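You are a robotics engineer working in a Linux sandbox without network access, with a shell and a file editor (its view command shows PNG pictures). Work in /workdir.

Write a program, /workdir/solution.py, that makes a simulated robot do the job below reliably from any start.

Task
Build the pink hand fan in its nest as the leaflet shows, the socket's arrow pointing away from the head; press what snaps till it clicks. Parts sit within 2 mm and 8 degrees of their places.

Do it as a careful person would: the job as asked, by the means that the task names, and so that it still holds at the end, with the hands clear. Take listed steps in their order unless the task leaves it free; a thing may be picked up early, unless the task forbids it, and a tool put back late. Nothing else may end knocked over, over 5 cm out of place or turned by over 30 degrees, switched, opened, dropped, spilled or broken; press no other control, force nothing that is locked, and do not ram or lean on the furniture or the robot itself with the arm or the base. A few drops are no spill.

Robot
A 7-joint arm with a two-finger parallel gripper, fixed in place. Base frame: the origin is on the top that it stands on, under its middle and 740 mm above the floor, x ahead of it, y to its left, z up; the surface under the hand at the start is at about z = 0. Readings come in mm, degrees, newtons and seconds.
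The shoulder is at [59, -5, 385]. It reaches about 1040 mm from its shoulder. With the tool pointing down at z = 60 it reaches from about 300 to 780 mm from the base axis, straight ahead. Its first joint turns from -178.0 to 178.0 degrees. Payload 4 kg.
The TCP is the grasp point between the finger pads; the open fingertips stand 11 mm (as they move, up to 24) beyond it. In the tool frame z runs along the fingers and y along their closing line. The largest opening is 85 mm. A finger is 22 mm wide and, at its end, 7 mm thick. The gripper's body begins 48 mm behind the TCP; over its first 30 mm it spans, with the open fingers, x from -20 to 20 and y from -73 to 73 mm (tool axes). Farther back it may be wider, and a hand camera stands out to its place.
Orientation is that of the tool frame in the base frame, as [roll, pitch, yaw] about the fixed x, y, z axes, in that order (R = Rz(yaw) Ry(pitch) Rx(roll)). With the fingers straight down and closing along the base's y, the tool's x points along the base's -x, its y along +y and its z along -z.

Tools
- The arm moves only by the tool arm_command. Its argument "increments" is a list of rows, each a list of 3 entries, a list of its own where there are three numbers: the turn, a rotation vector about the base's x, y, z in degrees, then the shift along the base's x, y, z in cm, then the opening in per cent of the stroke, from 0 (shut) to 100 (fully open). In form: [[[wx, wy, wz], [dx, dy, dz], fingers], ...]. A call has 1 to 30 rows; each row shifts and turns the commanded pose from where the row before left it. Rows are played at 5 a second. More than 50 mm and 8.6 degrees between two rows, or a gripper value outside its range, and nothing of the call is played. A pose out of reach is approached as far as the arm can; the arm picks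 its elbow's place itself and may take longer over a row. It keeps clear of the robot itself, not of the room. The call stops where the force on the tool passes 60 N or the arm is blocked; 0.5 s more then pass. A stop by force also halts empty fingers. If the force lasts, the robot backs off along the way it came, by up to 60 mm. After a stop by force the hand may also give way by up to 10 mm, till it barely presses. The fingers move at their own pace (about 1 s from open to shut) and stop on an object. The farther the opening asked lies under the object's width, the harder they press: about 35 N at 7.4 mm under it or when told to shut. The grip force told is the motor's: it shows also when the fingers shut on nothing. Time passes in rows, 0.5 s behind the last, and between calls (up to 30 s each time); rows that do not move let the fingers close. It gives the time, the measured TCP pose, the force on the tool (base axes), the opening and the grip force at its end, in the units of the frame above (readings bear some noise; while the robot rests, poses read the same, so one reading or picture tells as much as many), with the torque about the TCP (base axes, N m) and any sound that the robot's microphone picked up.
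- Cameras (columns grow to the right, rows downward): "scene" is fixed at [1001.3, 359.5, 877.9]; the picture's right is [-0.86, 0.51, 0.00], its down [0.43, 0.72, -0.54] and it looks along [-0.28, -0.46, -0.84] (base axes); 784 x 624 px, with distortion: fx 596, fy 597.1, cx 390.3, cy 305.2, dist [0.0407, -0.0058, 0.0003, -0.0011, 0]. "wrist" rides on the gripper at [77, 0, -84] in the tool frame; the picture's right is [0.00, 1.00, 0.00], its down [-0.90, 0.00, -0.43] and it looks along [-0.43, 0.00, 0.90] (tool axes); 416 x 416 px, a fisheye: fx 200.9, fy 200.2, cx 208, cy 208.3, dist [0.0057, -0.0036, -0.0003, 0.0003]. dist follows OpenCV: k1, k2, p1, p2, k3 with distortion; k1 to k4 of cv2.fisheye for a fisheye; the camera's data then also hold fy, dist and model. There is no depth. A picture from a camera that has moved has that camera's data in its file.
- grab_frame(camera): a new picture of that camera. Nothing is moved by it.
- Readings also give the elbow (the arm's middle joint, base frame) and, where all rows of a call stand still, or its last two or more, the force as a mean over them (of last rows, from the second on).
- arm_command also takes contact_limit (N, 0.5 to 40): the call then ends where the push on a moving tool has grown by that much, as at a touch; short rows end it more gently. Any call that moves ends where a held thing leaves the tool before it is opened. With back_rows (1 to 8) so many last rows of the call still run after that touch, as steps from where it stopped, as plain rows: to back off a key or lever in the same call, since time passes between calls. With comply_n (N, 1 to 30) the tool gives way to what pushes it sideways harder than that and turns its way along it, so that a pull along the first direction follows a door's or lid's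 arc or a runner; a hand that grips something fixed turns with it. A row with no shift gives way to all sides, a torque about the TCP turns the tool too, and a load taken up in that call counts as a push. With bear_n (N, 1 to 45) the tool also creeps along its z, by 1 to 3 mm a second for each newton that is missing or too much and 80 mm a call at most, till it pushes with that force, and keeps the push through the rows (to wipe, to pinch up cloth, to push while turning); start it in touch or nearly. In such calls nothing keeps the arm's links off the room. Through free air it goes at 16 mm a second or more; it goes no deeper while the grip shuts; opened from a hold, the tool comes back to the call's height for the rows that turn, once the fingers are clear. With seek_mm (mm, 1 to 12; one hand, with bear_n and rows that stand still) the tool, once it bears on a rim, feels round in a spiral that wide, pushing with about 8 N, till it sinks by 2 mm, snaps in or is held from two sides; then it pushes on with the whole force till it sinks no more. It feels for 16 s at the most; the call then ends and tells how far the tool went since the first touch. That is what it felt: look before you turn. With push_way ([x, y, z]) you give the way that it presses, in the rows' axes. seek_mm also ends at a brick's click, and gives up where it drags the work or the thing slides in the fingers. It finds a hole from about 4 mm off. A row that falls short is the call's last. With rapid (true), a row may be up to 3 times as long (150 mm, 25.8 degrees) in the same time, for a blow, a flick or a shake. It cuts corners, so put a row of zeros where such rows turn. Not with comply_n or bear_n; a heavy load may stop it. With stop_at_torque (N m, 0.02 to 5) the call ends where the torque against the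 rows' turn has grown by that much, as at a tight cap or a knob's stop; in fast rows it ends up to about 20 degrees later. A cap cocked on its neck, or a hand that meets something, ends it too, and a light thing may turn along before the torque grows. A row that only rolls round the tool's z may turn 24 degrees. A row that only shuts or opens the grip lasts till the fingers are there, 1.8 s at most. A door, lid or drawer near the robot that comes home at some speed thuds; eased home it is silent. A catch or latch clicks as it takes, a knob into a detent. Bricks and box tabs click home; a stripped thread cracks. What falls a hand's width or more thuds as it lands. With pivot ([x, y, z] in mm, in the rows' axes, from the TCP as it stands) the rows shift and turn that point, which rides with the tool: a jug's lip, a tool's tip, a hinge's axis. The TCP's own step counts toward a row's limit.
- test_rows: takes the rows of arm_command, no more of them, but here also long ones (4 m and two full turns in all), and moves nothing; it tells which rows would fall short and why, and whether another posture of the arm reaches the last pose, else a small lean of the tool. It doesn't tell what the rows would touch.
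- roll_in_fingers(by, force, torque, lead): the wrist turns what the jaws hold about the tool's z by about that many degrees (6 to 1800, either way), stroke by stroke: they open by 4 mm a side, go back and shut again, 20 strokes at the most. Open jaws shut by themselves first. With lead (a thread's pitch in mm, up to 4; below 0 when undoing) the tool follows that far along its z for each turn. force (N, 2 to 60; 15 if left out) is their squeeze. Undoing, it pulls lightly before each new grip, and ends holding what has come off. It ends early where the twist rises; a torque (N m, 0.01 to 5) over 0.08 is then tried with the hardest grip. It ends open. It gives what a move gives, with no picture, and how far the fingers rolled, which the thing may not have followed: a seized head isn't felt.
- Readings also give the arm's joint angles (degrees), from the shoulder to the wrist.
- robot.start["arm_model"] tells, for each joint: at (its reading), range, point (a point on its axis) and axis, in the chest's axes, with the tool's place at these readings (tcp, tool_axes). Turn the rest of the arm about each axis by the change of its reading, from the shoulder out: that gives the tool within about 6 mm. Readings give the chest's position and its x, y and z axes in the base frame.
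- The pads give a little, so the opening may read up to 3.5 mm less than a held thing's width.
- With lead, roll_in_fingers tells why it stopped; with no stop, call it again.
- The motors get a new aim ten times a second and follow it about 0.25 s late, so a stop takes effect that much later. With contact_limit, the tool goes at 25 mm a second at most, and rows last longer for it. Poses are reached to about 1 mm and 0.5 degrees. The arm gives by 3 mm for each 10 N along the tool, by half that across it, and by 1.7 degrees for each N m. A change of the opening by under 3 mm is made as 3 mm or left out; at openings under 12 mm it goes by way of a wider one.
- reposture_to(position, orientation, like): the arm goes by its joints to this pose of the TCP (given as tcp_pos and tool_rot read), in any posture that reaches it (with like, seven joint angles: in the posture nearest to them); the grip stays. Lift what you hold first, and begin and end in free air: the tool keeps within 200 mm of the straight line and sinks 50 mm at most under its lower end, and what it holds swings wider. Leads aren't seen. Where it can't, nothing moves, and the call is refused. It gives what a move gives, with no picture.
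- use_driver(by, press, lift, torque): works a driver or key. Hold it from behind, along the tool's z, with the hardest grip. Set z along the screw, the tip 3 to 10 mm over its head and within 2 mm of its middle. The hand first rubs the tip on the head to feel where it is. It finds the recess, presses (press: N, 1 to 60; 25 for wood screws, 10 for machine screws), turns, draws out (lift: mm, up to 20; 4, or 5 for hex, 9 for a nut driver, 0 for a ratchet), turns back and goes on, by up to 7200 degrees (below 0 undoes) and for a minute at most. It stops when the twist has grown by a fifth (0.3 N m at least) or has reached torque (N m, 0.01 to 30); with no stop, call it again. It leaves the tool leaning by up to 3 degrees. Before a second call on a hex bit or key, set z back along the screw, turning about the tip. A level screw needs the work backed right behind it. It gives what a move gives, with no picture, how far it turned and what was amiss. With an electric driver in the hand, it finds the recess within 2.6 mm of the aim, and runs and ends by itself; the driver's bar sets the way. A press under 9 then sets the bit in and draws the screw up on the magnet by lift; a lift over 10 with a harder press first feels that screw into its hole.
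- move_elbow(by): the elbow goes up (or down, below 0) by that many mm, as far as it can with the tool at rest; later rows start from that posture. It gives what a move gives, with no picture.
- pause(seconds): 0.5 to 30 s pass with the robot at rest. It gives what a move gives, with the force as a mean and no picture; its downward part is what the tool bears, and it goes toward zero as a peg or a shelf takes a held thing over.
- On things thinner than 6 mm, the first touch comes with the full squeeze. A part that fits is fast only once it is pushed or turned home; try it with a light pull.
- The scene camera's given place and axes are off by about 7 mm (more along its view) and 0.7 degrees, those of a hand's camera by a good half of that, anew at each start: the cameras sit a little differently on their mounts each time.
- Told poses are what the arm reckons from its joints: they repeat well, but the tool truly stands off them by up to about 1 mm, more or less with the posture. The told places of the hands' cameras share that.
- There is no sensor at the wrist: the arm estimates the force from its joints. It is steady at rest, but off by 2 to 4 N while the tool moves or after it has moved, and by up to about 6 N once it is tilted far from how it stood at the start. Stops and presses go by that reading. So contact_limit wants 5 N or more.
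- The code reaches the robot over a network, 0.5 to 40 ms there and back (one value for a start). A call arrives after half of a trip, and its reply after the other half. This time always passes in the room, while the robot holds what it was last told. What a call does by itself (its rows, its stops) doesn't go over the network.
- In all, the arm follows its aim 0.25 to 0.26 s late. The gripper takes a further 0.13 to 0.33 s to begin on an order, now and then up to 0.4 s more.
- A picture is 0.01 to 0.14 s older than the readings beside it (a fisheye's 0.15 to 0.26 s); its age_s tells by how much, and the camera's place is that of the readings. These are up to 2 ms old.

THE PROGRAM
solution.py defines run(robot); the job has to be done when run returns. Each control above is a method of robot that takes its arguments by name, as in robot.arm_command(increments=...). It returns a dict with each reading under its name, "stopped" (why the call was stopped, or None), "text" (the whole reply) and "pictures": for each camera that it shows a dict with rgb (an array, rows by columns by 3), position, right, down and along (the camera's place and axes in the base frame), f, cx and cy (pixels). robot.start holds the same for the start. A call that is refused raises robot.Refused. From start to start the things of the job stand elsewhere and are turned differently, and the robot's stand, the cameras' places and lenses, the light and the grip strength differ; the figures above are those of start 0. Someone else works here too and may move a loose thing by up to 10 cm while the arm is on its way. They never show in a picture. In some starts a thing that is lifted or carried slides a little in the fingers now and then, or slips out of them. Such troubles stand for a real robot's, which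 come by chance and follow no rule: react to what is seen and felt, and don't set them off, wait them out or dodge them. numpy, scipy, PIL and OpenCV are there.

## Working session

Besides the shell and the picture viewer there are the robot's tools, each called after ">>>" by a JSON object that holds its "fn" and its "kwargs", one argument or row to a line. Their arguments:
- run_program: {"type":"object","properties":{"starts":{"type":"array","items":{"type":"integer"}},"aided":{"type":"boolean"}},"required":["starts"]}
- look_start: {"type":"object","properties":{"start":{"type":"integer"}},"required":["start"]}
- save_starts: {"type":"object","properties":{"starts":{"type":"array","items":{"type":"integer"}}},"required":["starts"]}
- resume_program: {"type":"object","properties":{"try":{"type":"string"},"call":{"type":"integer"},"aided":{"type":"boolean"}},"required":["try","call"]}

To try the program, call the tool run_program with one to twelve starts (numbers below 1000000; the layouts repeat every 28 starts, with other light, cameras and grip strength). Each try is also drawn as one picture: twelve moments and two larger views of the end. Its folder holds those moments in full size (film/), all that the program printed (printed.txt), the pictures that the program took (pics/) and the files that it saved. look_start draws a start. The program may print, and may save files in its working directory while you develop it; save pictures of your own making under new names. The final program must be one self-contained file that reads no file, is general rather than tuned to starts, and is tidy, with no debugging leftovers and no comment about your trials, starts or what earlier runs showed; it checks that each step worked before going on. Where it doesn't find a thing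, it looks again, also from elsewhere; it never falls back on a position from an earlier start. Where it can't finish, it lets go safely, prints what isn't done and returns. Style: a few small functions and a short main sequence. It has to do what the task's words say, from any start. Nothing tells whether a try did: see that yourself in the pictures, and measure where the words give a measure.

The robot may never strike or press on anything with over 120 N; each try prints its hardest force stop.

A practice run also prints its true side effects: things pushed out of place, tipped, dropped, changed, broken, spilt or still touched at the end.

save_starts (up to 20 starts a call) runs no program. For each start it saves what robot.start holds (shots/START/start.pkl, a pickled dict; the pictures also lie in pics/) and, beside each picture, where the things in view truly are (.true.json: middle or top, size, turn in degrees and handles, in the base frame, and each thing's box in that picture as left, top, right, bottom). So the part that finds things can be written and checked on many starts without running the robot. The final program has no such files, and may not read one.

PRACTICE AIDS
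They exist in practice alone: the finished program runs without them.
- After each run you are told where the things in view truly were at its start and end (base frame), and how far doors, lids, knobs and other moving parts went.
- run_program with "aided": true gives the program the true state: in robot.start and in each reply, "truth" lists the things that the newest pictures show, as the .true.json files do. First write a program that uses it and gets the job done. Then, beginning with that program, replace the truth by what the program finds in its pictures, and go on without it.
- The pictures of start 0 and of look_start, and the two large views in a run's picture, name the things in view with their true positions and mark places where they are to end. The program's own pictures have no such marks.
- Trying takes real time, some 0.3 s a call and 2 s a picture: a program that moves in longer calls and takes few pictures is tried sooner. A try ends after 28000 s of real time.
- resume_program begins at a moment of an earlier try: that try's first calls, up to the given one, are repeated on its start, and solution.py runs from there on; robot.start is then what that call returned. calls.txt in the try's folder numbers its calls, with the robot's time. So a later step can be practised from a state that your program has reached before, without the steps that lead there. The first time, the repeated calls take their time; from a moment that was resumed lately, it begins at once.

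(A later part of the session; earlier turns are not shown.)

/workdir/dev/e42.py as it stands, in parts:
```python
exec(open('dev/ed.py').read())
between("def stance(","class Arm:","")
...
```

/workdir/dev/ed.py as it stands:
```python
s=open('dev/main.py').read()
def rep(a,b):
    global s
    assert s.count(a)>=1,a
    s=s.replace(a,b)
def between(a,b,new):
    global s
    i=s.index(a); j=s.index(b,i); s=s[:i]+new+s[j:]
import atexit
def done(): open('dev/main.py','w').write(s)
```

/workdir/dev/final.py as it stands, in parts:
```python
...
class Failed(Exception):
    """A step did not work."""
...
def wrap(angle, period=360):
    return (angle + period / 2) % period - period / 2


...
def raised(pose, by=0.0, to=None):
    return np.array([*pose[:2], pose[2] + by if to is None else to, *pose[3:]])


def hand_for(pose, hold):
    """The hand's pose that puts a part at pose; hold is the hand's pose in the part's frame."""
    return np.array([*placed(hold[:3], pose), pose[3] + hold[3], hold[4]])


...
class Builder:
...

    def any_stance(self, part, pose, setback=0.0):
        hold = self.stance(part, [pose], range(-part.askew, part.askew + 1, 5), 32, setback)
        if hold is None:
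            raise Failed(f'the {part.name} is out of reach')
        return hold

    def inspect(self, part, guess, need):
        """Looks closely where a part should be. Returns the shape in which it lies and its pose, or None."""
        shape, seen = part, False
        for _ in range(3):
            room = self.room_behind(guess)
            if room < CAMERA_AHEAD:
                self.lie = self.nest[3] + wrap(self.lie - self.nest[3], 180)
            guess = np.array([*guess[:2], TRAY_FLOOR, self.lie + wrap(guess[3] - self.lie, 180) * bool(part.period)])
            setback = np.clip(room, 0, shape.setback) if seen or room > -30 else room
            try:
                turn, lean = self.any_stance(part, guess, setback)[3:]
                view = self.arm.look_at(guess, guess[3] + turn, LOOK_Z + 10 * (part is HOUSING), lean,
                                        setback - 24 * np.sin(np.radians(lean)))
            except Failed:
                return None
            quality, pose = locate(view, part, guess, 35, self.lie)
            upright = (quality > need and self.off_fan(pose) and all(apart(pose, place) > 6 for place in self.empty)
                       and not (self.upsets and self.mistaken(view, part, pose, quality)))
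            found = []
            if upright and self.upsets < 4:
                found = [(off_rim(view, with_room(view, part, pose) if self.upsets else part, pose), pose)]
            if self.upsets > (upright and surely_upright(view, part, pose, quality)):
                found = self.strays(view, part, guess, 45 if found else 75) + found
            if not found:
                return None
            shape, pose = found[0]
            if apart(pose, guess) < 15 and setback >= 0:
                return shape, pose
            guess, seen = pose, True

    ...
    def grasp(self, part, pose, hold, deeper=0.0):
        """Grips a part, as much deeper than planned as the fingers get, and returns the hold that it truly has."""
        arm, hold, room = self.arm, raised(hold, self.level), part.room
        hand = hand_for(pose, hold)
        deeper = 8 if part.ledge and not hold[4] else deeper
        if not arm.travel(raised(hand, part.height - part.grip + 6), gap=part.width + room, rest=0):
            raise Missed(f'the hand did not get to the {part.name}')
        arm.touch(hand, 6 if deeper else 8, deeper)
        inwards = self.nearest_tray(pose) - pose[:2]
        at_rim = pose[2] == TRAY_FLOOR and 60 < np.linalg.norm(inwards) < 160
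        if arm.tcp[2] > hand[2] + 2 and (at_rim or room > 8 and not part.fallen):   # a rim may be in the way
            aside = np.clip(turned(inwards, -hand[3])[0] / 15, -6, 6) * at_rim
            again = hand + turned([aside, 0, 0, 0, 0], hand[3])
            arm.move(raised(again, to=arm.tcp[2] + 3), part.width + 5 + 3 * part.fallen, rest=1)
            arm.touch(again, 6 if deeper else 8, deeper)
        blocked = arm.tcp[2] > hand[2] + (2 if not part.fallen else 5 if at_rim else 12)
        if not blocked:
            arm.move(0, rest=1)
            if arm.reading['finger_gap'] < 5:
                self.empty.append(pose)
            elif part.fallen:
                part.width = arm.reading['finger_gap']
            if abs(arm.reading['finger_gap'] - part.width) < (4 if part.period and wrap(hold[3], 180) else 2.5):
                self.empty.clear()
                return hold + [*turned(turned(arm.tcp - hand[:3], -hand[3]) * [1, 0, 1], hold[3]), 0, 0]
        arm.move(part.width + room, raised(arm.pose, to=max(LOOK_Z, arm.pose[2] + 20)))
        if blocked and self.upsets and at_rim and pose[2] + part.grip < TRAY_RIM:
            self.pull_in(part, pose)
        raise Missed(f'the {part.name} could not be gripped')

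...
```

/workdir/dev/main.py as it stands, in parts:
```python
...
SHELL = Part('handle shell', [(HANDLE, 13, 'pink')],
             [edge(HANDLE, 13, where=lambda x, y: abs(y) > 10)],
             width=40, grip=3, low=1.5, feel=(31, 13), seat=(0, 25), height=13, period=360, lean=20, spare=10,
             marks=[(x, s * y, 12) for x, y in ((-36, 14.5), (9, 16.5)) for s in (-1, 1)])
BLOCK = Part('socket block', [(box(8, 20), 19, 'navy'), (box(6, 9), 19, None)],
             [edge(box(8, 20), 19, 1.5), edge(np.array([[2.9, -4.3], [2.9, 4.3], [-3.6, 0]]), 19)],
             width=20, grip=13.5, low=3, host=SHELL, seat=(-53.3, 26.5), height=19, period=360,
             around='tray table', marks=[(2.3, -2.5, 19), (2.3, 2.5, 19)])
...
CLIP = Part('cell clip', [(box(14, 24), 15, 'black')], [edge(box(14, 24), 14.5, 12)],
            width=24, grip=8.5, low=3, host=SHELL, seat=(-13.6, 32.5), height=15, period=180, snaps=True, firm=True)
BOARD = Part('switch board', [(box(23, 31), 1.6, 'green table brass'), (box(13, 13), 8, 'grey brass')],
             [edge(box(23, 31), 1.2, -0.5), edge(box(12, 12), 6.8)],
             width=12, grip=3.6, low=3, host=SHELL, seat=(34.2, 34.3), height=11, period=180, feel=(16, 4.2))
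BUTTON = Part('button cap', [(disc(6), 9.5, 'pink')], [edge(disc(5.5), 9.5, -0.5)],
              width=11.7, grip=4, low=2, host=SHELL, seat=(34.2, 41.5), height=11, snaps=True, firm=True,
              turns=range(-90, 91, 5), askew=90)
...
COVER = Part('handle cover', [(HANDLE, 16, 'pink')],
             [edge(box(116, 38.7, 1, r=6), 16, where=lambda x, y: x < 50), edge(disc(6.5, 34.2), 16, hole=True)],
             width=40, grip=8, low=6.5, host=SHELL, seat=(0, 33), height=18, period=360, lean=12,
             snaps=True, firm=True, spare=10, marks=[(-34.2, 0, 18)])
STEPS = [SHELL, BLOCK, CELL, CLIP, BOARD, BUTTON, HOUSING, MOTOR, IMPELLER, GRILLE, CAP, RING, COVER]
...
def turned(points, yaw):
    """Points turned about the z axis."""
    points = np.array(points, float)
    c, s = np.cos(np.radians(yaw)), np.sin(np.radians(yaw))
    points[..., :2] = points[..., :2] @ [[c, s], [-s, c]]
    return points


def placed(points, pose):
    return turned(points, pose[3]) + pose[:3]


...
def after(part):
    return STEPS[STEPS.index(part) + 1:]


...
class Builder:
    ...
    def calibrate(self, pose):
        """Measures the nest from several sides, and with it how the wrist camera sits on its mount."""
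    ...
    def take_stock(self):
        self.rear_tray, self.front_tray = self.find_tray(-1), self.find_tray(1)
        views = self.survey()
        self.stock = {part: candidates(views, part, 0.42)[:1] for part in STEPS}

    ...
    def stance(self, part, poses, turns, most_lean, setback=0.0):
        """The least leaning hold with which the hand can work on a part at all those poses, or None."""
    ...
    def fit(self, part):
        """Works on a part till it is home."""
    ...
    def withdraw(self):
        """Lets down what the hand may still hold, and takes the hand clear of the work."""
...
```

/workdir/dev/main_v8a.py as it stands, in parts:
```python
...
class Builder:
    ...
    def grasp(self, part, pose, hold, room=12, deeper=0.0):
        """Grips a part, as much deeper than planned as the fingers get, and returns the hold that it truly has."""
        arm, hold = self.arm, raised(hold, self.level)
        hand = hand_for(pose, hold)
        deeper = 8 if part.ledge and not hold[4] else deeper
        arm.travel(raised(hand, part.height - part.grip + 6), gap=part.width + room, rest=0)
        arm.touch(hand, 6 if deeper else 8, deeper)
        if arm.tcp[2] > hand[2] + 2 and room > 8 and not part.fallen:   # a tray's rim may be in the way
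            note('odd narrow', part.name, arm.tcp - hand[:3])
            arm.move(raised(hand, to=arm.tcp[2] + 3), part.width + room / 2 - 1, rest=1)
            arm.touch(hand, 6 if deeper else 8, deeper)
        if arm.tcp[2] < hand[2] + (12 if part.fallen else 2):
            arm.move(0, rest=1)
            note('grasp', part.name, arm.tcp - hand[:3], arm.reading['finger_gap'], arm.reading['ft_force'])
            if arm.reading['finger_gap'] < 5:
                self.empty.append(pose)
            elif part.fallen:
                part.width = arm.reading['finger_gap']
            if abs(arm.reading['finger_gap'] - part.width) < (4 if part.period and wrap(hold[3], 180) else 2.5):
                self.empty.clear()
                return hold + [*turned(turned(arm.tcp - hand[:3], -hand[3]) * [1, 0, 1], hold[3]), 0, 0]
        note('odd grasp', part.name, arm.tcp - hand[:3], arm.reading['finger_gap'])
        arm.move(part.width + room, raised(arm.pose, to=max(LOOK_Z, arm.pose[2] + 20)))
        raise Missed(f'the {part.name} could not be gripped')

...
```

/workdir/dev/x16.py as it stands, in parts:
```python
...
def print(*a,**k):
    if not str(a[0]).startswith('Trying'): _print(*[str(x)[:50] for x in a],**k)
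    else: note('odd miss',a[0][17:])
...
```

View /workdir/dev/tmp.png

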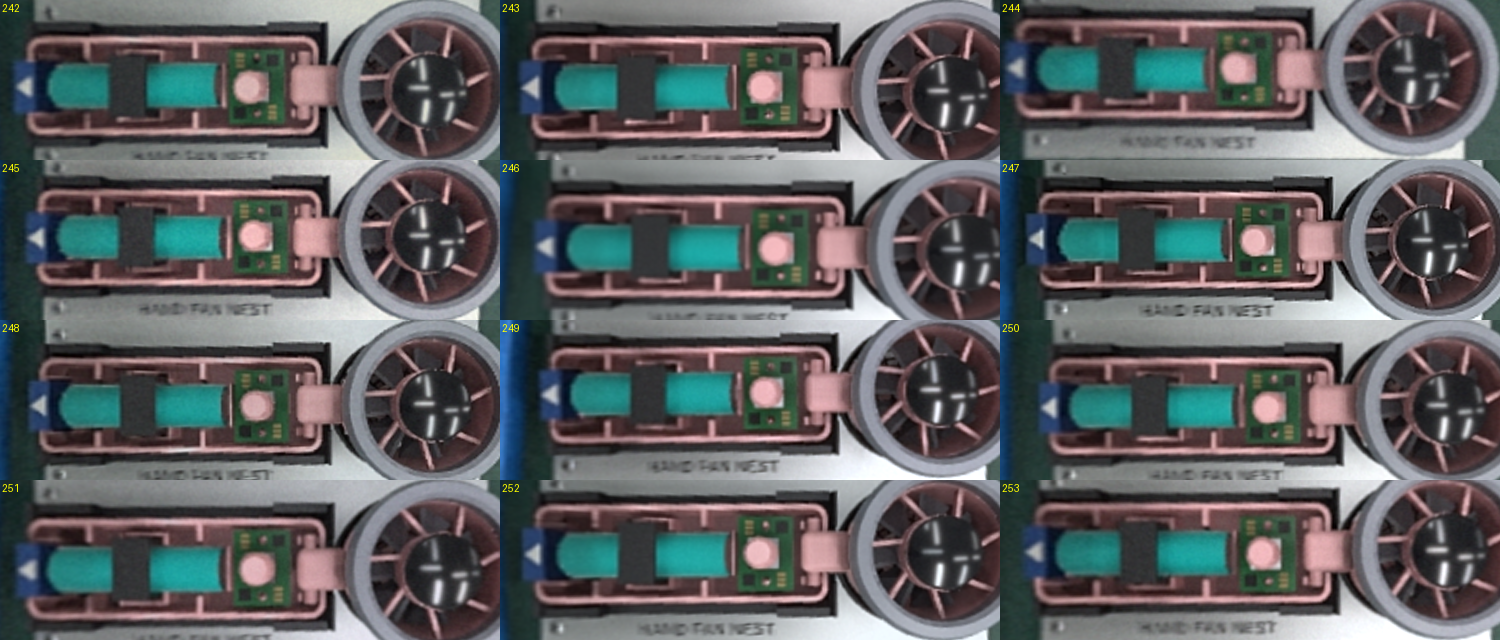

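View /workdir/runs/087_start253/film.png

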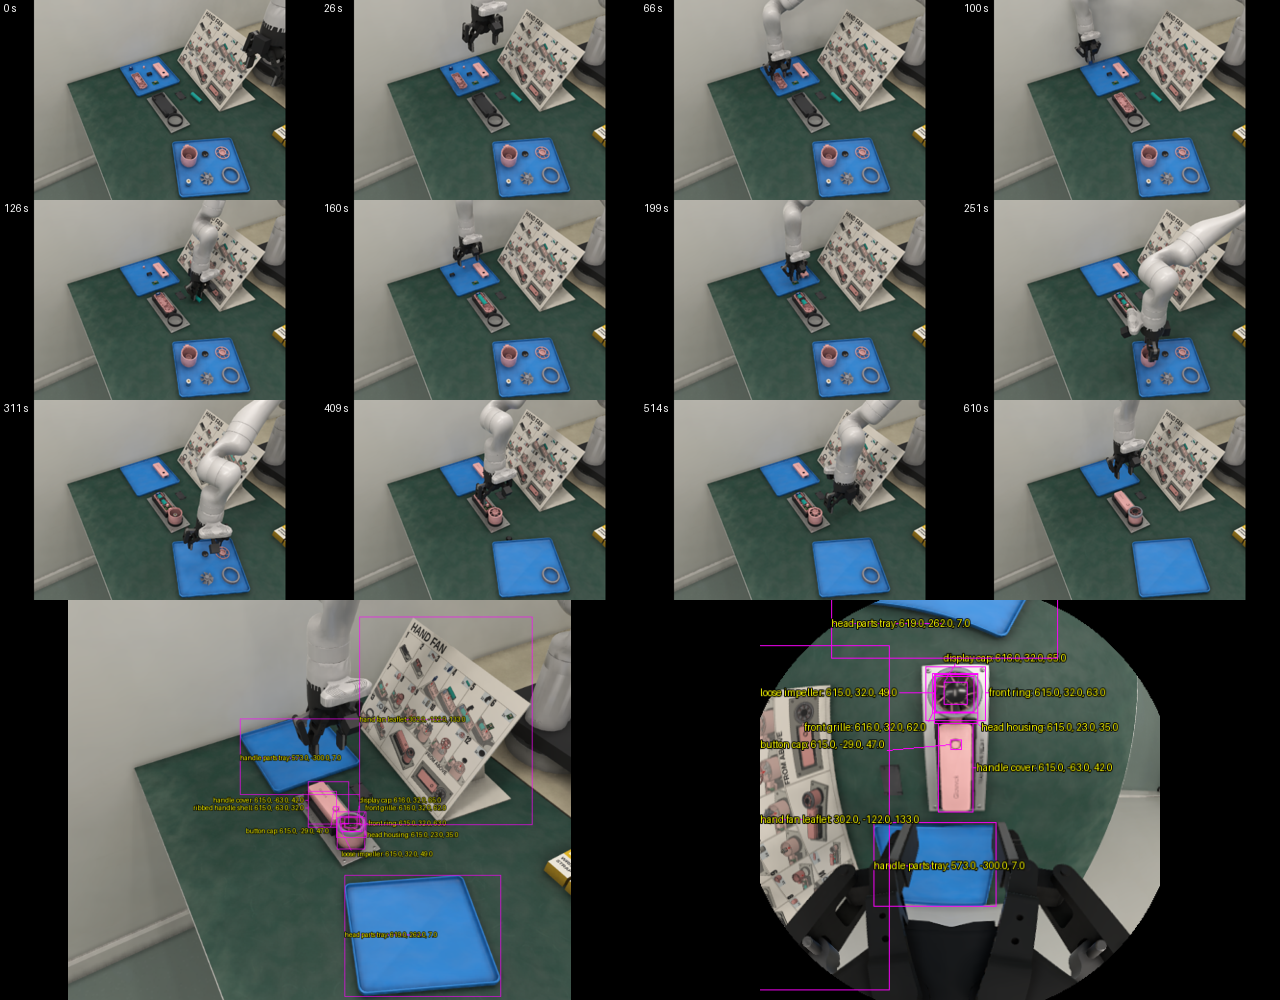

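>>> {"fn": "run_program", "kwargs": {
  "starts": [254,255,340,257,258,259,260,317,262,263,264,265]
}}

```text
start 254: the program ran to its end; ended at 448 s after 269 calls; force stops 0; side effects: none; picture: runs/088_start254/film.png
truly, at the start (base frame, mm): ribbed handle shell middle [700.0, -273.0, 11.0], turned 89.0 degrees; charging socket block middle [697.0, -383.0, 14.0], turned 89.0 degrees; fan battery cell middle [459.0, -76.0, 9.0], turned 76.0 degrees; switch board middle [633.0, -226.0, 10.0], turned 89.0 degrees; head housing middle [695.0, 241.0, 31.0], turned 102.0 degrees; small motor middle [691.0, 336.0, 19.0], turned 102.0 degrees; front grille middle [570.0, 202.0, 8.0], turned 102.0 degrees; cell clip middle [631.0, -296.0, 11.0], turned 89.0 degrees; button cap middle [630.0, -366.0, 10.0], turned 89.0 degrees; loose impeller middle [630.0, 311.0, 12.0], turned 102.0 degrees; display cap middle [634.0, 217.0, 8.0], turned 102.0 degrees; front ring middle [549.0, 290.0, 9.0], turned 102.0 degrees; handle cover middle [566.0, -294.0, 13.0], turned 89.0 degrees; head parts tray middle [625.0, 260.0, 7.0], turned 102.0 degrees; boxed wrist strap middle [284.0, 296.0, 14.0], turned 90.0 degrees; hand fan leaflet middle [304.0, -78.0, 133.0], turned 85.0 degrees
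truly, at the end (base frame, mm): ribbed handle shell middle [615.0, -63.0, 32.0], turned 90.0 degrees; head housing middle [615.0, 23.0, 35.0], turned 89.0 degrees; front grille middle [616.0, 32.0, 62.0], turned 89.0 degrees; button cap middle [616.0, -29.0, 47.0], turned 91.0 degrees; loose impeller middle [615.0, 33.0, 49.0], turned 89.0 degrees; display cap middle [616.0, 32.0, 65.0], turned 89.0 degrees; front ring middle [615.0, 33.0, 63.0], turned 90.0 degrees; handle cover middle [615.0, -63.0, 42.0], turned 90.0 degrees; handle parts tray middle [634.0, -296.0, 7.0], turned 89.0 degrees; hand fan leaflet middle [304.0, -78.0, 133.0], turned 85.0 degrees; head parts tray middle [625.0, 260.0, 7.0], turned 102.0 degrees
The fan is built.

start 255: the program ran to its end; ended at 506 s after 286 calls; force stops 0; side effects: none; picture: runs/088_start255/film.png
truly, at the start (base frame, mm): ribbed handle shell middle [733.0, -323.0, 11.0], turned 86.0 degrees; charging socket block middle [726.0, -433.0, 14.0], turned 86.0 degrees; fan battery cell middle [569.0, -42.0, 9.0], turned 110.0 degrees; switch board middle [669.0, -273.0, 10.0], turned 86.0 degrees; head housing middle [713.0, 172.0, 31.0], turned 116.0 degrees; small motor middle [685.0, 263.0, 19.0], turned 116.0 degrees; front grille middle [602.0, 103.0, 8.0], turned 116.0 degrees; cell clip middle [664.0, -343.0, 11.0], turned 86.0 degrees; button cap middle [659.0, -413.0, 10.0], turned 86.0 degrees; loose impeller middle [632.0, 223.0, 12.0], turned 116.0 degrees; display cap middle [659.0, 134.0, 8.0], turned 116.0 degrees; front ring middle [560.0, 183.0, 9.0], turned 116.0 degrees; handle cover middle [599.0, -339.0, 13.0], turned 86.0 degrees; hand fan leaflet middle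 [421.0, -213.0, 133.0], turned 89.0 degrees; handle parts tray middle [667.0, -343.0, 7.0], turned 86.0 degrees
truly, at the end (base frame, mm): ribbed handle shell middle [715.0, -112.0, 32.0], turned 90.0 degrees; head housing middle [715.0, -26.0, 35.0], turned 90.0 degrees; front grille middle [716.0, -18.0, 62.0], turned 90.0 degrees; button cap middle [715.0, -77.0, 47.0], turned 90.0 degrees; loose impeller middle [715.0, -17.0, 49.0], turned 91.0 degrees; display cap middle [716.0, -18.0, 65.0], turned 89.0 degrees; front ring middle [715.0, -17.0, 63.0], turned 89.0 degrees; handle cover middle [715.0, -112.0, 42.0], turned 90.0 degrees; handle parts tray middle [667.0, -343.0, 7.0], turned 86.0 degrees; hand fan leaflet middle [421.0, -213.0, 133.0], turned 89.0 degrees; head parts tray middle [641.0, 172.0, 7.0], turned 116.0 degrees
The fan is built.

start 340: the program ran to its end; ended at 510 s after 296 calls; force stops 0; side effects: none; picture: runs/088_start340/film.png
truly, at the start (base frame, mm): ribbed handle shell middle [703.0, -137.0, 11.0], turned -173.0 degrees; charging socket block middle [812.0, -123.0, 14.0], turned -173.0 degrees; fan battery cell middle [463.0, -392.0, 9.0], turned 160.0 degrees; switch board middle [667.0, -210.0, 10.0], turned -173.0 degrees; head housing middle [228.0, -192.0, 31.0], turned -156.0 degrees; small motor middle [135.0, -216.0, 19.0], turned -156.0 degrees; front grille middle [291.0, -306.0, 8.0], turned -156.0 degrees; cell clip middle [736.0, -201.0, 11.0], turned -173.0 degrees; button cap middle [806.0, -192.0, 10.0], turned -173.0 degrees; loose impeller middle [173.0, -270.0, 12.0], turned -156.0 degrees; display cap middle [263.0, -247.0, 8.0], turned -156.0 degrees; front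 ring middle [210.0, -345.0, 9.0], turned -156.0 degrees; handle cover middle [744.0, -266.0, 13.0], turned -173.0 degrees; handle parts tray middle [736.0, -198.0, 7.0], turned -173.0 degrees
truly, at the end (base frame, mm): ribbed handle shell middle [513.0, -236.0, 32.0], turned 180.0 degrees; head housing middle [426.0, -235.0, 35.0], turned 179.0 degrees; front grille middle [416.0, -234.0, 62.0], turned 179.0 degrees; button cap middle [478.0, -236.0, 47.0], turned 179.0 degrees; loose impeller middle [417.0, -235.0, 49.0], turned 180.0 degrees; display cap middle [416.0, -234.0, 65.0], turned 179.0 degrees; front ring middle [417.0, -235.0, 63.0], turned -180.0 degrees; handle cover middle [513.0, -236.0, 42.0], turned 180.0 degrees; handle parts tray middle [736.0, -198.0, 7.0], turned -173.0 degrees; hand fan leaflet middle [452.0, -531.0, 133.0], turned 179.0 degrees; head parts tray middle [224.0, -264.0, 7.0], turned -156.0 degrees
The fan is built.

start 257: the program ran to its end; ended at 502 s after 288 calls; force stops 0; side effects: none; picture: runs/088_start257/film.png
truly, at the start (base frame, mm): ribbed handle shell middle [682.0, -316.0, 11.0], turned 89.0 degrees; charging socket block middle [681.0, -426.0, 14.0], turned 89.0 degrees; fan battery cell middle [505.0, -94.0, 9.0], turned 87.0 degrees; switch board middle [615.0, -271.0, 10.0], turned 89.0 degrees; head housing middle [672.0, 157.0, 31.0], turned 89.0 degrees; small motor middle [688.0, 251.0, 19.0], turned 89.0 degrees; front grille middle [541.0, 147.0, 8.0], turned 89.0 degrees; cell clip middle [614.0, -341.0, 11.0], turned 89.0 degrees; button cap middle [614.0, -411.0, 10.0], turned 89.0 degrees; loose impeller middle [623.0, 239.0, 12.0], turned 89.0 degrees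; display cap middle [606.0, 148.0, 8.0], turned 89.0 degrees; front ring middle [540.0, 237.0, 9.0], turned 89.0 degrees; handle cover middle [549.0, -340.0, 13.0], turned 89.0 degrees; hand fan leaflet middle [366.0, -81.0, 133.0], turned 91.0 degrees; head parts tray middle [607.0, 191.0, 7.0], turned 89.0 degrees; boxed wrist strap middle [334.0, 246.0, 14.0], turned 90.0 degrees
truly, at the end (base frame, mm): ribbed handle shell middle [665.0, -113.0, 32.0], turned 90.0 degrees; head housing middle [665.0, -27.0, 35.0], turned 90.0 degrees; front grille middle [665.0, -18.0, 62.0], turned 90.0 degrees; button cap middle [665.0, -79.0, 47.0], turned 91.0 degrees; loose impeller middle [665.0, -18.0, 49.0], turned 99.0 degrees; display cap middle [665.0, -18.0, 65.0], turned 90.0 degrees; front ring middle [665.0, -18.0, 63.0], turned 90.0 degrees; handle cover middle [665.0, -113.0, 42.0], turned 90.0 degrees; handle parts tray middle [617.0, -341.0, 7.0], turned 89.0 degrees; hand fan leaflet middle [366.0, -81.0, 133.0], turned 91.0 degrees; head parts tray middle [607.0, 191.0, 7.0], turned 89.0 degrees
Trying again, as the impeller could not be gripped.
The fan is built.

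start 258: the program ran to its end; ended at 478 s after 285 calls; force stops 0; side effects: none; picture: runs/088_start258/film.png
truly, at the start (base frame, mm): ribbed handle shell middle [680.0, -223.0, 11.0], turned 90.0 degrees; charging socket block middle [680.0, -333.0, 14.0], turned 90.0 degrees; fan battery cell middle [562.0, -43.0, 12.0], turned 90.0 degrees; switch board middle [612.0, -178.0, 10.0], turned 90.0 degrees; head housing middle [724.0, 277.0, 31.0], turned 112.0 degrees; small motor middle [703.0, 370.0, 19.0], turned 112.0 degrees; front grille middle [608.0, 217.0, 8.0], turned 112.0 degrees; cell clip middle [612.0, -248.0, 11.0], turned 90.0 degrees; button cap middle [612.0, -318.0, 10.0], turned 90.0 degrees; loose impeller middle [647.0, 334.0, 12.0], turned 112.0 degrees; display cap middle [667.0, 243.0, 8.0], turned 112.0 degrees; front ring middle [572.0, 300.0, 9.0], turned 112.0 degrees; handle cover middle [547.0, -248.0, 13.0], turned 90.0 degrees; boxed wrist strap middle [334.0, 346.0, 14.0], turned 90.0 degrees; boxed wrist strap middle [336.0, 397.0, 14.0], turned 89.0 degrees; boxed wrist strap middle [263.0, 346.0, 14.0], turned 90.0 degrees
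truly, at the end (base frame, mm): ribbed handle shell middle [666.0, -13.0, 32.0], turned 90.0 degrees; head housing middle [665.0, 74.0, 35.0], turned 90.0 degrees; front grille middle [666.0, 83.0, 62.0], turned 90.0 degrees; button cap middle [665.0, 21.0, 47.0], turned 90.0 degrees; loose impeller middle [665.0, 84.0, 49.0], turned 90.0 degrees; display cap middle [666.0, 83.0, 65.0], turned 90.0 degrees; front ring middle [665.0, 84.0, 63.0], turned 89.0 degrees; handle cover middle [666.0, -13.0, 42.0], turned 90.0 degrees; handle parts tray middle [615.0, -248.0, 7.0], turned 90.0 degrees; hand fan leaflet middle [344.0, -73.0, 133.0], turned 87.0 degrees; head parts tray middle [651.0, 283.0, 7.0], turned 112.0 degrees
Trying again, as the cell clip could not be gripped.
The fan is built.

start 259: the program ran to its end; ended at 442 s after 259 calls; force stops 0; side effects: none; picture: runs/088_start259/film.png
truly, at the start (base frame, mm): ribbed handle shell middle [684.0, -225.0, 11.0], turned 87.0 degrees; charging socket block middle [678.0, -335.0, 14.0], turned 87.0 degrees; fan battery cell middle [530.0, 88.0, 9.0], turned 58.0 degrees; switch board middle [618.0, -177.0, 10.0], turned 87.0 degrees; head housing middle [651.0, 249.0, 31.0], turned 85.0 degrees; small motor middle [675.0, 342.0, 19.0], turned 85.0 degrees; front grille middle [520.0, 249.0, 8.0], turned 85.0 degrees; cell clip middle [615.0, -247.0, 11.0], turned 87.0 degrees; button cap middle [611.0, -316.0, 10.0], turned 87.0 degrees; loose impeller middle [609.0, 335.0, 12.0], turned 85.0 degrees; display cap middle [585.0, 244.0, 8.0], turned 85.0 degrees; front ring middle [526.0, 338.0, 9.0], turned 85.0 degrees; handle cover middle [550.0, -243.0, 13.0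], turned 87.0 degrees; hand fan leaflet middle [355.0, -91.0, 133.0], turned 96.0 degrees; head parts tray middle [589.0, 287.0, 7.0], turned 85.0 degrees; handle parts tray middle [618.0, -247.0, 7.0], turned 87.0 degrees
truly, at the end (base frame, mm): ribbed handle shell middle [665.0, -13.0, 32.0], turned 90.0 degrees; head housing middle [665.0, 73.0, 35.0], turned 90.0 degrees; front grille middle [665.0, 82.0, 62.0], turned 90.0 degrees; button cap middle [665.0, 21.0, 47.0], turned 90.0 degrees; loose impeller middle [665.0, 83.0, 49.0], turned 90.0 degrees; display cap middle [665.0, 82.0, 65.0], turned 90.0 degrees; front ring middle [665.0, 83.0, 63.0], turned 90.0 degrees; handle cover middle [665.0, -13.0, 42.0], turned 91.0 degrees; handle parts tray middle [618.0, -247.0, 7.0], turned 87.0 degrees; hand fan leaflet middle [355.0, -91.0, 133.0], turned 96.0 degrees; head parts tray middle [589.0, 287.0, 7.0], turned 85.0 degrees
The fan is built.

start 260: the program ran to its end; ended at 497 s after 282 calls; force stops 0; side effects: none; picture: runs/088_start260/film.png
truly, at the start (base frame, mm): ribbed handle shell middle [682.0, -317.0, 11.0], turned 89.0 degrees; charging socket block middle [680.0, -427.0, 14.0], turned 89.0 degrees; fan battery cell middle [533.0, -40.0, 9.0], turned 78.0 degrees; switch board middle [614.0, -271.0, 10.0], turned 89.0 degrees; head housing middle [747.0, 159.0, 31.0], turned 96.0 degrees; small motor middle [752.0, 255.0, 19.0], turned 96.0 degrees; front grille middle [619.0, 133.0, 8.0], turned 96.0 degrees; cell clip middle [613.0, -341.0, 11.0], turned 89.0 degrees; button cap middle [612.0, -411.0, 10.0], turned 89.0 degrees; loose impeller middle [689.0, 235.0, 12.0], turned 96.0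 degrees; display cap middle [683.0, 142.0, 8.0], turned 96.0 degrees; front ring middle [607.0, 222.0, 9.0], turned 96.0 degrees; handle cover middle [548.0, -340.0, 13.0], turned 89.0 degrees; hand fan leaflet middle [375.0, -55.0, 133.0], turned 88.0 degrees; boxed wrist strap middle [334.0, 246.0, 14.0], turned 90.0 degrees; boxed wrist strap middle [336.0, 297.0, 14.0], turned 89.0 degrees
truly, at the end (base frame, mm): ribbed handle shell middle [665.0, -113.0, 32.0], turned 90.0 degrees; head housing middle [665.0, -27.0, 35.0], turned 90.0 degrees; front grille middle [666.0, -18.0, 62.0], turned 90.0 degrees; button cap middle [665.0, -79.0, 47.0], turned 90.0 degrees; loose impeller middle [665.0, -17.0, 49.0], turned 90.0 degrees; display cap middle [666.0, -18.0, 65.0], turned 89.0 degrees; front ring middle [665.0, -17.0, 63.0], turned 89.0 degrees; handle cover middle [665.0, -113.0, 42.0], turned 90.0 degrees; handle parts tray middle [616.0, -341.0, 7.0], turned 89.0 degrees; hand fan leaflet middle [375.0, -55.0, 133.0], turned 88.0 degrees; head parts tray middle [679.0, 185.0, 7.0], turned 96.0 degrees
The fan is built.

start 317: the program ran to its end; ended at 487 s after 283 calls; force stops 0; side effects: none; picture: runs/088_start317/film.png
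truly, at the start (base frame, mm): ribbed handle shell middle [653.0, 274.0, 11.0], turned 136.0 degrees; charging socket block middle [732.0, 198.0, 14.0], turned 136.0 degrees; fan battery cell middle [334.0, 320.0, 9.0], turned 122.0 degrees; switch board middle [573.0, 256.0, 10.0], turned 136.0 degrees; head housing middle [405.0, 642.0, 31.0], turned 122.0 degrees; small motor middle [368.0, 730.0, 19.0], turned 122.0 degrees; front grille middle [302.0, 562.0, 8.0], turned 122.0 degrees; cell clip middle [624.0, 208.0, 11.0], turned 136.0 degrees; button cap middle [674.0, 160.0, 10.0], turned 136.0 degrees; loose impeller middle [319.0, 684.0, 12.0], turned 122.0 degrees; display cap middle [356.0, 598.0, 8.0], turned 122.0 degrees; front ring middle [251.0, 636.0, 9.0], turned 122.0 degrees; handle cover middle [579.0, 161.0, 13.0], turned 136.0 degrees; hand fan leaflet middle [213.0, 193.0, 133.0], turned 132.0 degrees; handle parts tray middle [626.0, 210.0, 7.0], turned 136.0 degrees
truly, at the end (base frame, mm): ribbed handle shell middle [479.0, 390.0, 32.0], turned 135.0 degrees; head housing middle [418.0, 451.0, 35.0], turned 135.0 degrees; front grille middle [413.0, 458.0, 62.0], turned 135.0 degrees; button cap middle [455.0, 415.0, 47.0], turned 135.0 degrees; loose impeller middle [411.0, 458.0, 49.0], turned 135.0 degrees; display cap middle [413.0, 458.0, 65.0], turned 135.0 degrees; front ring middle [412.0, 458.0, 63.0], turned 135.0 degrees; handle cover middle [479.0, 390.0, 42.0], turned 135.0 degrees; handle parts tray middle [626.0, 210.0, 7.0], turned 136.0 degrees; hand fan leaflet middle [213.0, 193.0, 133.0], turned 132.0 degrees; head parts tray middle [333.0, 635.0, 7.0], turned 122.0 degrees
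The fan is built.

start 262: the program ran to its end; ended at 506 s after 287 calls; force stops 0; side effects: none; picture: runs/088_start262/film.png
truly, at the start (base frame, mm): ribbed handle shell middle [633.0, -228.0, 11.0], turned 89.0 degrees; charging socket block middle [630.0, -338.0, 14.0], turned 89.0 degrees; fan battery cell middle [465.0, -28.0, 9.0], turned 83.0 degrees; switch board middle [566.0, -182.0, 10.0], turned 89.0 degrees; head housing middle [684.0, 220.0, 31.0], turned 76.0 degrees; small motor middle [721.0, 308.0, 19.0], turned 76.0 degrees; front grille middle [555.0, 239.0, 8.0], turned 76.0 degrees; cell clip middle [564.0, -252.0, 11.0], turned 89.0 degrees; button cap middle [563.0, -322.0, 10.0], turned 89.0 degrees; loose impeller middle [655.0, 311.0, 12.0], turned 76.0 degrees; display cap middle [618.0, 225.0, 8.0], turned 76.0 degrees; front ring middle [574.0, 327.0, 9.0], turned 76.0 degrees; handle cover middle [499.0, -250.0, 13.0], turned 89.0 degrees; hand fan leaflet middle [304.0, 24.0, 133.0], turned 84.0 degrees; head parts tray middle [629.0, 267.0, 7.0], turned 76.0 degrees; handle parts tray middle [567.0, -252.0, 7.0], turned 89.0 degrees
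truly, at the end (base frame, mm): ribbed handle shell middle [615.0, -13.0, 32.0], turned 90.0 degrees; head housing middle [615.0, 74.0, 35.0], turned 90.0 degrees; front grille middle [615.0, 82.0, 62.0], turned 90.0 degrees; button cap middle [615.0, 21.0, 47.0], turned 90.0 degrees; loose impeller middle [615.0, 83.0, 49.0], turned 90.0 degrees; display cap middle [615.0, 82.0, 65.0], turned 91.0 degrees; front ring middle [615.0, 83.0, 63.0], turned 90.0 degrees; handle cover middle [615.0, -13.0, 42.0], turned 90.0 degrees; handle parts tray middle [567.0, -252.0, 7.0], turned 89.0 degrees; hand fan leaflet middle [304.0, 24.0, 133.0], turned 84.0 degrees; head parts tray middle [629.0, 267.0, 7.0], turned 76.0 degrees
Trying again, as the cell clip could not be gripped.
The fan is built.

start 263: the program ran to its end; ended at 483 s after 281 calls; force stops 0; side effects: none; picture: runs/088_start263/film.png
truly, at the start (base frame, mm): ribbed handle shell middle [718.0, -269.0, 11.0], turned 90.0 degrees; charging socket block middle [719.0, -379.0, 14.0], turned 90.0 degrees; fan battery cell middle [559.0, 21.0, 9.0], turned 114.0 degrees; switch board middle [650.0, -224.0, 10.0], turned 90.0 degrees; head housing middle [765.0, 208.0, 31.0], turned 112.0 degrees; small motor middle [743.0, 301.0, 19.0], turned 112.0 degrees; front grille middle [649.0, 148.0, 8.0], turned 112.0 degrees; cell clip middle [650.0, -294.0, 11.0], turned 90.0 degrees; button cap middle [651.0, -364.0, 10.0], turned 90.0 degrees; loose impeller middle [688.0, 265.0, 12.0], turned 112.0 degrees; display cap middle [708.0, 174.0, 8.0], turned 112.0 degrees; front ring middle [612.0, 230.0, 9.0], turned 112.0 degrees; handle cover middle [585.0, -294.0,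 13.0], turned 90.0 degrees; handle parts tray middle [653.0, -294.0, 7.0], turned 90.0 degrees; hand fan leaflet middle [407.0, 41.0, 133.0], turned 88.0 degrees
truly, at the end (base frame, mm): ribbed handle shell middle [715.0, -63.0, 32.0], turned 90.0 degrees; head housing middle [715.0, 24.0, 35.0], turned 90.0 degrees; front grille middle [716.0, 33.0, 62.0], turned 90.0 degrees; button cap middle [716.0, -29.0, 47.0], turned 90.0 degrees; loose impeller middle [715.0, 34.0, 49.0], turned 88.0 degrees; display cap middle [716.0, 33.0, 65.0], turned 90.0 degrees; front ring middle [715.0, 33.0, 63.0], turned 89.0 degrees; handle cover middle [715.0, -63.0, 42.0], turned 90.0 degrees; handle parts tray middle [653.0, -294.0, 7.0], turned 90.0 degrees; hand fan leaflet middle [407.0, 41.0, 133.0], turned 88.0 degrees; head parts tray middle [692.0, 214.0, 7.0], turned 112.0 degrees
The fan is built.

start 264: the program ran to its end; ended at 196 s after 110 calls; force stops 0; side effects: none; picture: runs/088_start264/film.png
truly, at the start (base frame, mm): ribbed handle shell middle [738.0, -272.0, 11.0], turned 83.0 degrees; charging socket block middle [726.0, -381.0, 14.0], turned 83.0 degrees; fan battery cell middle [564.0, -44.0, 9.0], turned 73.0 degrees; switch board middle [676.0, -220.0, 10.0], turned 83.0 degrees; head housing middle [771.0, 242.0, 31.0], turned 99.0 degrees; small motor middle [770.0, 338.0, 19.0], turned 99.0 degrees; front grille middle [645.0, 208.0, 8.0], turned 99.0 degrees; cell clip middle [668.0, -289.0, 11.0], turned 83.0 degrees; button cap middle [660.0, -359.0, 10.0], turned 83.0 degrees; loose impeller middle [708.0, 314.0, 12.0], turned 99.0 degrees; display cap middle [708.0, 221.0, 8.0], turned 99.0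 degrees; front ring middle [627.0, 297.0, 9.0], turned 99.0 degrees; handle cover middle [603.0, -282.0, 13.0], turned 83.0 degrees; boxed wrist strap middle [384.0, 296.0, 14.0], turned 90.0 degrees; boxed wrist strap middle [386.0, 347.0, 14.0], turned 89.0 degrees; hand fan leaflet middle [414.0, -61.0, 133.0], turned 86.0 degrees
truly, at the end (base frame, mm): ribbed handle shell middle [715.0, -63.0, 32.0], turned 90.0 degrees; charging socket block middle [716.0, -117.0, 37.0], turned 91.0 degrees; fan battery cell middle [716.0, -77.0, 36.0], turned 90.0 degrees; switch board middle [676.0, -220.0, 10.0], turned 83.0 degrees; head housing middle [771.0, 242.0, 31.0], turned 99.0 degrees; small motor middle [770.0, 338.0, 19.0], turned 99.0 degrees; front grille middle [645.0, 208.0, 8.0], turned 99.0 degrees; cell clip middle [732.0, -333.0, 11.0], turned 64.0 degrees; button cap middle [660.0, -359.0, 10.0], turned 83.0 degrees; loose impeller middle [708.0, 314.0, 12.0], turned 99.0 degrees; display cap middle [708.0, 221.0, 8.0], turned 99.0 degrees; front ring middle [627.0, 297.0, 9.0], turned 99.0 degrees; handle cover middle [603.0, -282.0, 13.0], turned 83.0 degrees; handle parts tray middle [671.0, -289.0, 7.0], turned 83.0 degrees; hand fan leaflet middle [414.0, -61.0, 133.0], turned 86.0 degrees; head parts tray middle [701.0, 263.0, 7.0], turned 99.0 degrees
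Not done, as the cell clip is out of reach. Still to fit: cell clip, switch board, button cap, head housing, motor, impeller, front grille, display cap, front ring, handle cover

start 265: the program ran to its end; ended at 492 s after 282 calls; force stops 0; side effects: none; picture: runs/088_start265/film.png
truly, at the start (base frame, mm): ribbed handle shell middle [704.0, -220.0, 11.0], turned 92.0 degrees; charging socket block middle [708.0, -330.0, 14.0], turned 92.0 degrees; fan battery cell middle [562.0, -43.0, 12.0], turned 90.0 degrees; switch board middle [635.0, -177.0, 10.0], turned 92.0 degrees; head housing middle [706.0, 249.0, 31.0], turned 72.0 degrees; small motor middle [749.0, 334.0, 19.0], turned 72.0 degrees; front grille middle [578.0, 278.0, 8.0], turned 72.0 degrees; cell clip middle [637.0, -247.0, 11.0], turned 92.0 degrees; button cap middle [640.0, -317.0, 10.0], turned 92.0 degrees; loose impeller middle [683.0, 342.0, 12.0], turned 72.0 degrees; display cap middle [640.0, 259.0, 8.0], turned 72.0 degrees; front ring middle [603.0, 364.0, 9.0], turned 72.0 degrees; handle cover middle [572.0, -250.0, 13.0], turned 92.0 degrees; boxed wrist strap middle [334.0, 346.0, 14.0], turned 90.0 degrees; hand fan leaflet middle [383.0, 15.0, 133.0], turned 89.0 degrees; boxed wrist strap middle [336.0, 397.0, 14.0], turned 89.0 degrees
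truly, at the end (base frame, mm): ribbed handle shell middle [665.0, -13.0, 32.0], turned 90.0 degrees; head housing middle [666.0, 73.0, 35.0], turned 91.0 degrees; front grille middle [666.0, 82.0, 62.0], turned 90.0 degrees; button cap middle [665.0, 21.0, 47.0], turned 90.0 degrees; loose impeller middle [665.0, 83.0, 49.0], turned 90.0 degrees; display cap middle [666.0, 83.0, 66.0], turned 90.0 degrees; front ring middle [665.0, 83.0, 63.0], turned 90.0 degrees; handle cover middle [665.0, -13.0, 42.0], turned 89.0 degrees; hand fan leaflet middle [383.0, 15.0, 133.0], turned 89.0 degrees; handle parts tray middle [640.0, -247.0, 7.0], turned 92.0 degrees; head parts tray middle [654.0, 300.0, 7.0], turned 72.0 degrees
The fan is built.
```

```bash
cd /workdir && cat > dev/t_reach.py <<'E'
import sys,pickle
exec(open(sys.argv[1] if len(sys.argv)>1 else 'dev/main.py').read())
def note(*a): pass
# rear trays: x, y, yaw, nest yaw
T=[(624,-346,93,90),(573,-300,88,90),(634,-296,89,90),(667,-344,86,90),(736,-199,187,180),(617,-341,89,90),(615,-248,90,90),(618,-247,87,90),(616,-341,89,90),(626,210,136,135),(567,-252,89,90),(654,-294,90,90),(671,-289,83,90),(640,-247,92,90),(667,-350,90,90),(642,-339,86,90),(615,-248,90,90),(656,-389,88,90),(635,-397,92,90),(636,-241,89,90),(635,-239,87,90),(619,-297,91,90),(561,-343,85,90),(619,-238,87,90),(614,-294,89,90),(610,-390,87,90),(615,-348,90,90),(549,-342,88,90)]
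LOC={SHELL:(25,-65),BLOCK:(-85,-65),CLIP:(0,3),BOARD:(70,3),BUTTON:(-70,3),COVER:(0,68)}
rng=np.random.default_rng(0)
def samples(part,n):
    out=[]
    while len(out)<n:
        t=T[rng.integers(28)]; a=rng.uniform(0,360); d=rng.uniform(30,100); turn=rng.uniform(-30,30)
        l=np.array(LOC[part])+turned([d,0],a)
        pts=turned(part.patches[0][0],turn)+l
        if (abs(pts)>[121,111]).any(): continue
        if any(cv2.intersectConvexConvex(np.float32(pts),np.float32(o.patches[0][0]*1.1+LOC[o]))[0]>0 for o in after(part) if o in LOC): continue
        tray=np.array([t[0],t[1],4,t[2]],float)
        out.append((t,np.array([*placed([*l,0],tray),t[2]+turn])))
    return out
def builder(t):
    b=Builder.__new__(Builder); b.nest=np.array([0,0,0,t[3]],float); b.rear_tray=np.array(t[:2],float); return b
if __name__=='__main__':
  for part in LOC:
    S=samples(part,150); res=np.zeros(6)
    for t,pose in S:
        b=builder(t)
        for k,(turns,lean) in enumerate(((range(-part.askew,part.askew+1,5),32),(range(-25,26,5),32),(range(-35,36,5),32),([*range(-15,16,5),*range(75,106,5)],32),(range(-90,91,10),32),(range(-90,91,10),44))):
            if b.stance(part,[pose],turns,lean) is not None:
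                if k==0: break
            else: res[k]+=1
    print(part.name,(100*res/len(S)).round(1),flush=True)
E
time python3 dev/t_reach.py
```

```text
handle shell [0.7 0.  0.  0.  0.  0. ]
socket block [1.3 0.7 0.  0.  0.  0. ]
cell clip [0. 0. 0. 0. 0. 0.]
switch board [0.7 0.  0.  0.  0.  0. ]
button cap [0. 0. 0. 0. 0. 0.]
handle cover [0. 0. 0. 0. 0. 0.]
real	0m5.959s
user	0m5.776s
sys	0m0.152s
```

```bash
cd /workdir && python3 - <<'E'
exec(open('dev/ed.py').read())
between("    def any_stance(","    def inspect(",'''    def any_stance(self, part, pose, setback=0.0):
        """A hold that will do to look at a part or to fetch it. Far out, the fingers have to stand more askew."""
        for askew in (part.askew, 35):
            hold = self.stance(part, [pose], range(-askew, askew + 1, 5), 32, setback)
            if hold is not None:
                return hold
        raise Failed(f'the {part.name} is out of reach')

''')
rep("""        arm, hold, room = self.arm, raised(hold, self.level), part.room
        hand = hand_for(pose, hold)
""","""        arm, hold = self.arm, raised(hold, self.level)
        hand, room = hand_for(pose, hold), part.room + 0.8 * max(abs(wrap(hold[3], 180)) - part.askew, 0)
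""")
done()
E
cat dev/mkres.py; tail -32 runs/088_start264/calls.txt | tr '\n' ';'; ls runs/088_start264/pics | tail -12
```

```text
"""python3 dev/mkres.py RUN CALL NBUILT [NPARTS] [extra files]: solution.py that goes on from that call"""
import sys,pickle,numpy as np
run,call,nb=sys.argv[1],int(sys.argv[2]),int(sys.argv[3]); npart=int(sys.argv[4]) if len(sys.argv)>4 else 13
L=[l for l in pickle.load(open(f'runs/{run}/log.pkl','rb')) if l[0]=='note' and l[1]<=call]
c=[l[2] for l in L if l[2][0]=='calibrated'][0]
stock={}
for l in L:
    if l[2][0]=='candidate' and l[1]<30: stock.setdefault(l[2][1],[list(map(float,l[2][3]))])
s=open('dev/main.py').read()+open('dev/dbg.py').read()+''.join(open(f).read() for f in sys.argv[5:])+f'''

def _run(robot):
    b=Builder(robot); b.nest=np.array({list(map(float,c[1]))}); b.arm.mount=np.array({list(map(float,c[2]))}); b.arm.home=b.nest; b.lie=b.nest[3]
    b.built=STEPS[:{nb}]; b.stock={{p:[np.array(x) for x in {stock}.get(p.name,[])] for p in STEPS}}
    b.arm.move(raised(b.arm.pose,to=max(120,b.arm.pose[2])),STROKE)
    b.rear_tray,b.front_tray=b.find_tray(-1),b.find_tray(1)
    try:
        for part in STEPS[{nb}:{nb}+{npart}]: b.fit(part)
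        print('done')
    except Failed as t: print('failed',t)
    b.withdraw()
'''
open('solution.py','w').write(s)
79 151.7 s arm_command;80 151.7 s grab_frame;81 154.1 s arm_command;82 155.8 s arm_command;83 157.3 s arm_command;84 157.3 s grab_frame;85 158.7 s arm_command;86 161.2 s arm_command;87 162.9 s arm_command;88 164.3 s arm_command;89 165.4 s arm_command;90 167.5 s arm_command;91 169.4 s arm_command;92 170.9 s arm_command;93 171.6 s arm_command;94 174.8 s arm_command;95 174.8 s grab_frame;96 176.7 s arm_command;97 176.7 s grab_frame;98 179.3 s arm_command;99 179.3 s grab_frame;100 183.6 s arm_command;101 183.7 s grab_frame;102 186.8 s arm_command;103 186.8 s grab_frame;104 189.4 s arm_command;105 189.4 s grab_frame;106 192.6 s arm_command;107 192.6 s grab_frame;108 195.4 s arm_command;109 195.4 s grab_frame;110 196.4 s arm_command;121_wrist.json
121_wrist.png
123_wrist.json
123_wrist.png
126_wrist.json
126_wrist.png
128_wrist.json
128_wrist.png
130_wrist.json
130_wrist.png
132_wrist.json
132_wrist.png
```

```bash
cd /workdir && cat > dev/x20.py <<'E'

def _run(robot):
    b=Builder(robot); b.arm.home=np.array([715.,-63,0,90]); b.calibrate(b.arm.home.copy()); b.take_stock(); b.built=STEPS[:3]
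    for part in STEPS[3:5]: b.fit(part)
    print('done'); b.withdraw()
E
cat dev/main.py dev/dbg.py dev/x20.py > solution.py
```

```text
(no output)
```

>>> {"fn": "resume_program", "kwargs": {
  "try": "088_start264",
  "call": 109,
  "aided": true
}}

```text
start 264: the program ran to its end; ended at 323 s after 66 calls; force stops 0; side effects: none; picture: runs/089_start264/film.png
truly, at the start (base frame, mm): ribbed handle shell middle [738.0, -272.0, 11.0], turned 83.0 degrees; charging socket block middle [726.0, -381.0, 14.0], turned 83.0 degrees; fan battery cell middle [564.0, -44.0, 9.0], turned 73.0 degrees; switch board middle [676.0, -220.0, 10.0], turned 83.0 degrees; head housing middle [771.0, 242.0, 31.0], turned 99.0 degrees; small motor middle [770.0, 338.0, 19.0], turned 99.0 degrees; front grille middle [645.0, 208.0, 8.0], turned 99.0 degrees; cell clip middle [668.0, -289.0, 11.0], turned 83.0 degrees; button cap middle [660.0, -359.0, 10.0], turned 83.0 degrees; loose impeller middle [708.0, 314.0, 12.0], turned 99.0 degrees; display cap middle [708.0, 221.0, 8.0], turned 99.0 degrees; front ring middle [627.0, 297.0, 9.0], turned 99.0 degrees; handle cover middle [603.0, -282.0, 13.0], turned 83.0 degrees; boxed wrist strap middle [384.0, 296.0, 14.0], turned 90.0 degrees; boxed wrist strap middle [386.0, 347.0, 14.0], turned 89.0 degrees; hand fan leaflet middle [414.0, -61.0, 133.0], turned 86.0 degrees
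truly, at the end (base frame, mm): ribbed handle shell middle [715.0, -63.0, 32.0], turned 90.0 degrees; charging socket block middle [715.0, -117.0, 37.0], turned 90.0 degrees; fan battery cell middle [715.0, -77.0, 36.0], turned 90.0 degrees; switch board middle [715.0, -29.0, 40.0], turned 90.0 degrees; head housing middle [771.0, 242.0, 31.0], turned 99.0 degrees; small motor middle [770.0, 338.0, 19.0], turned 99.0 degrees; front grille middle [645.0, 208.0, 8.0], turned 99.0 degrees; cell clip middle [715.0, -77.0, 40.0], turned 89.0 degrees; button cap middle [660.0, -359.0, 10.0], turned 83.0 degrees; loose impeller middle [708.0, 314.0, 12.0], turned 99.0 degrees; display cap middle [708.0, 221.0, 8.0], turned 99.0 degrees; front ring middle [627.0, 297.0, 9.0], turned 99.0 degrees; handle cover middle [603.0, -282.0, 13.0], turned 83.0 degrees; hand fan leaflet middle [414.0, -61.0, 133.0], turned 86.0 degrees; handle parts tray middle [671.0, -289.0, 7.0], turned 83.0 degrees; head parts tray middle [701.0, 263.0, 7.0], turned 99.0 degrees
done
```

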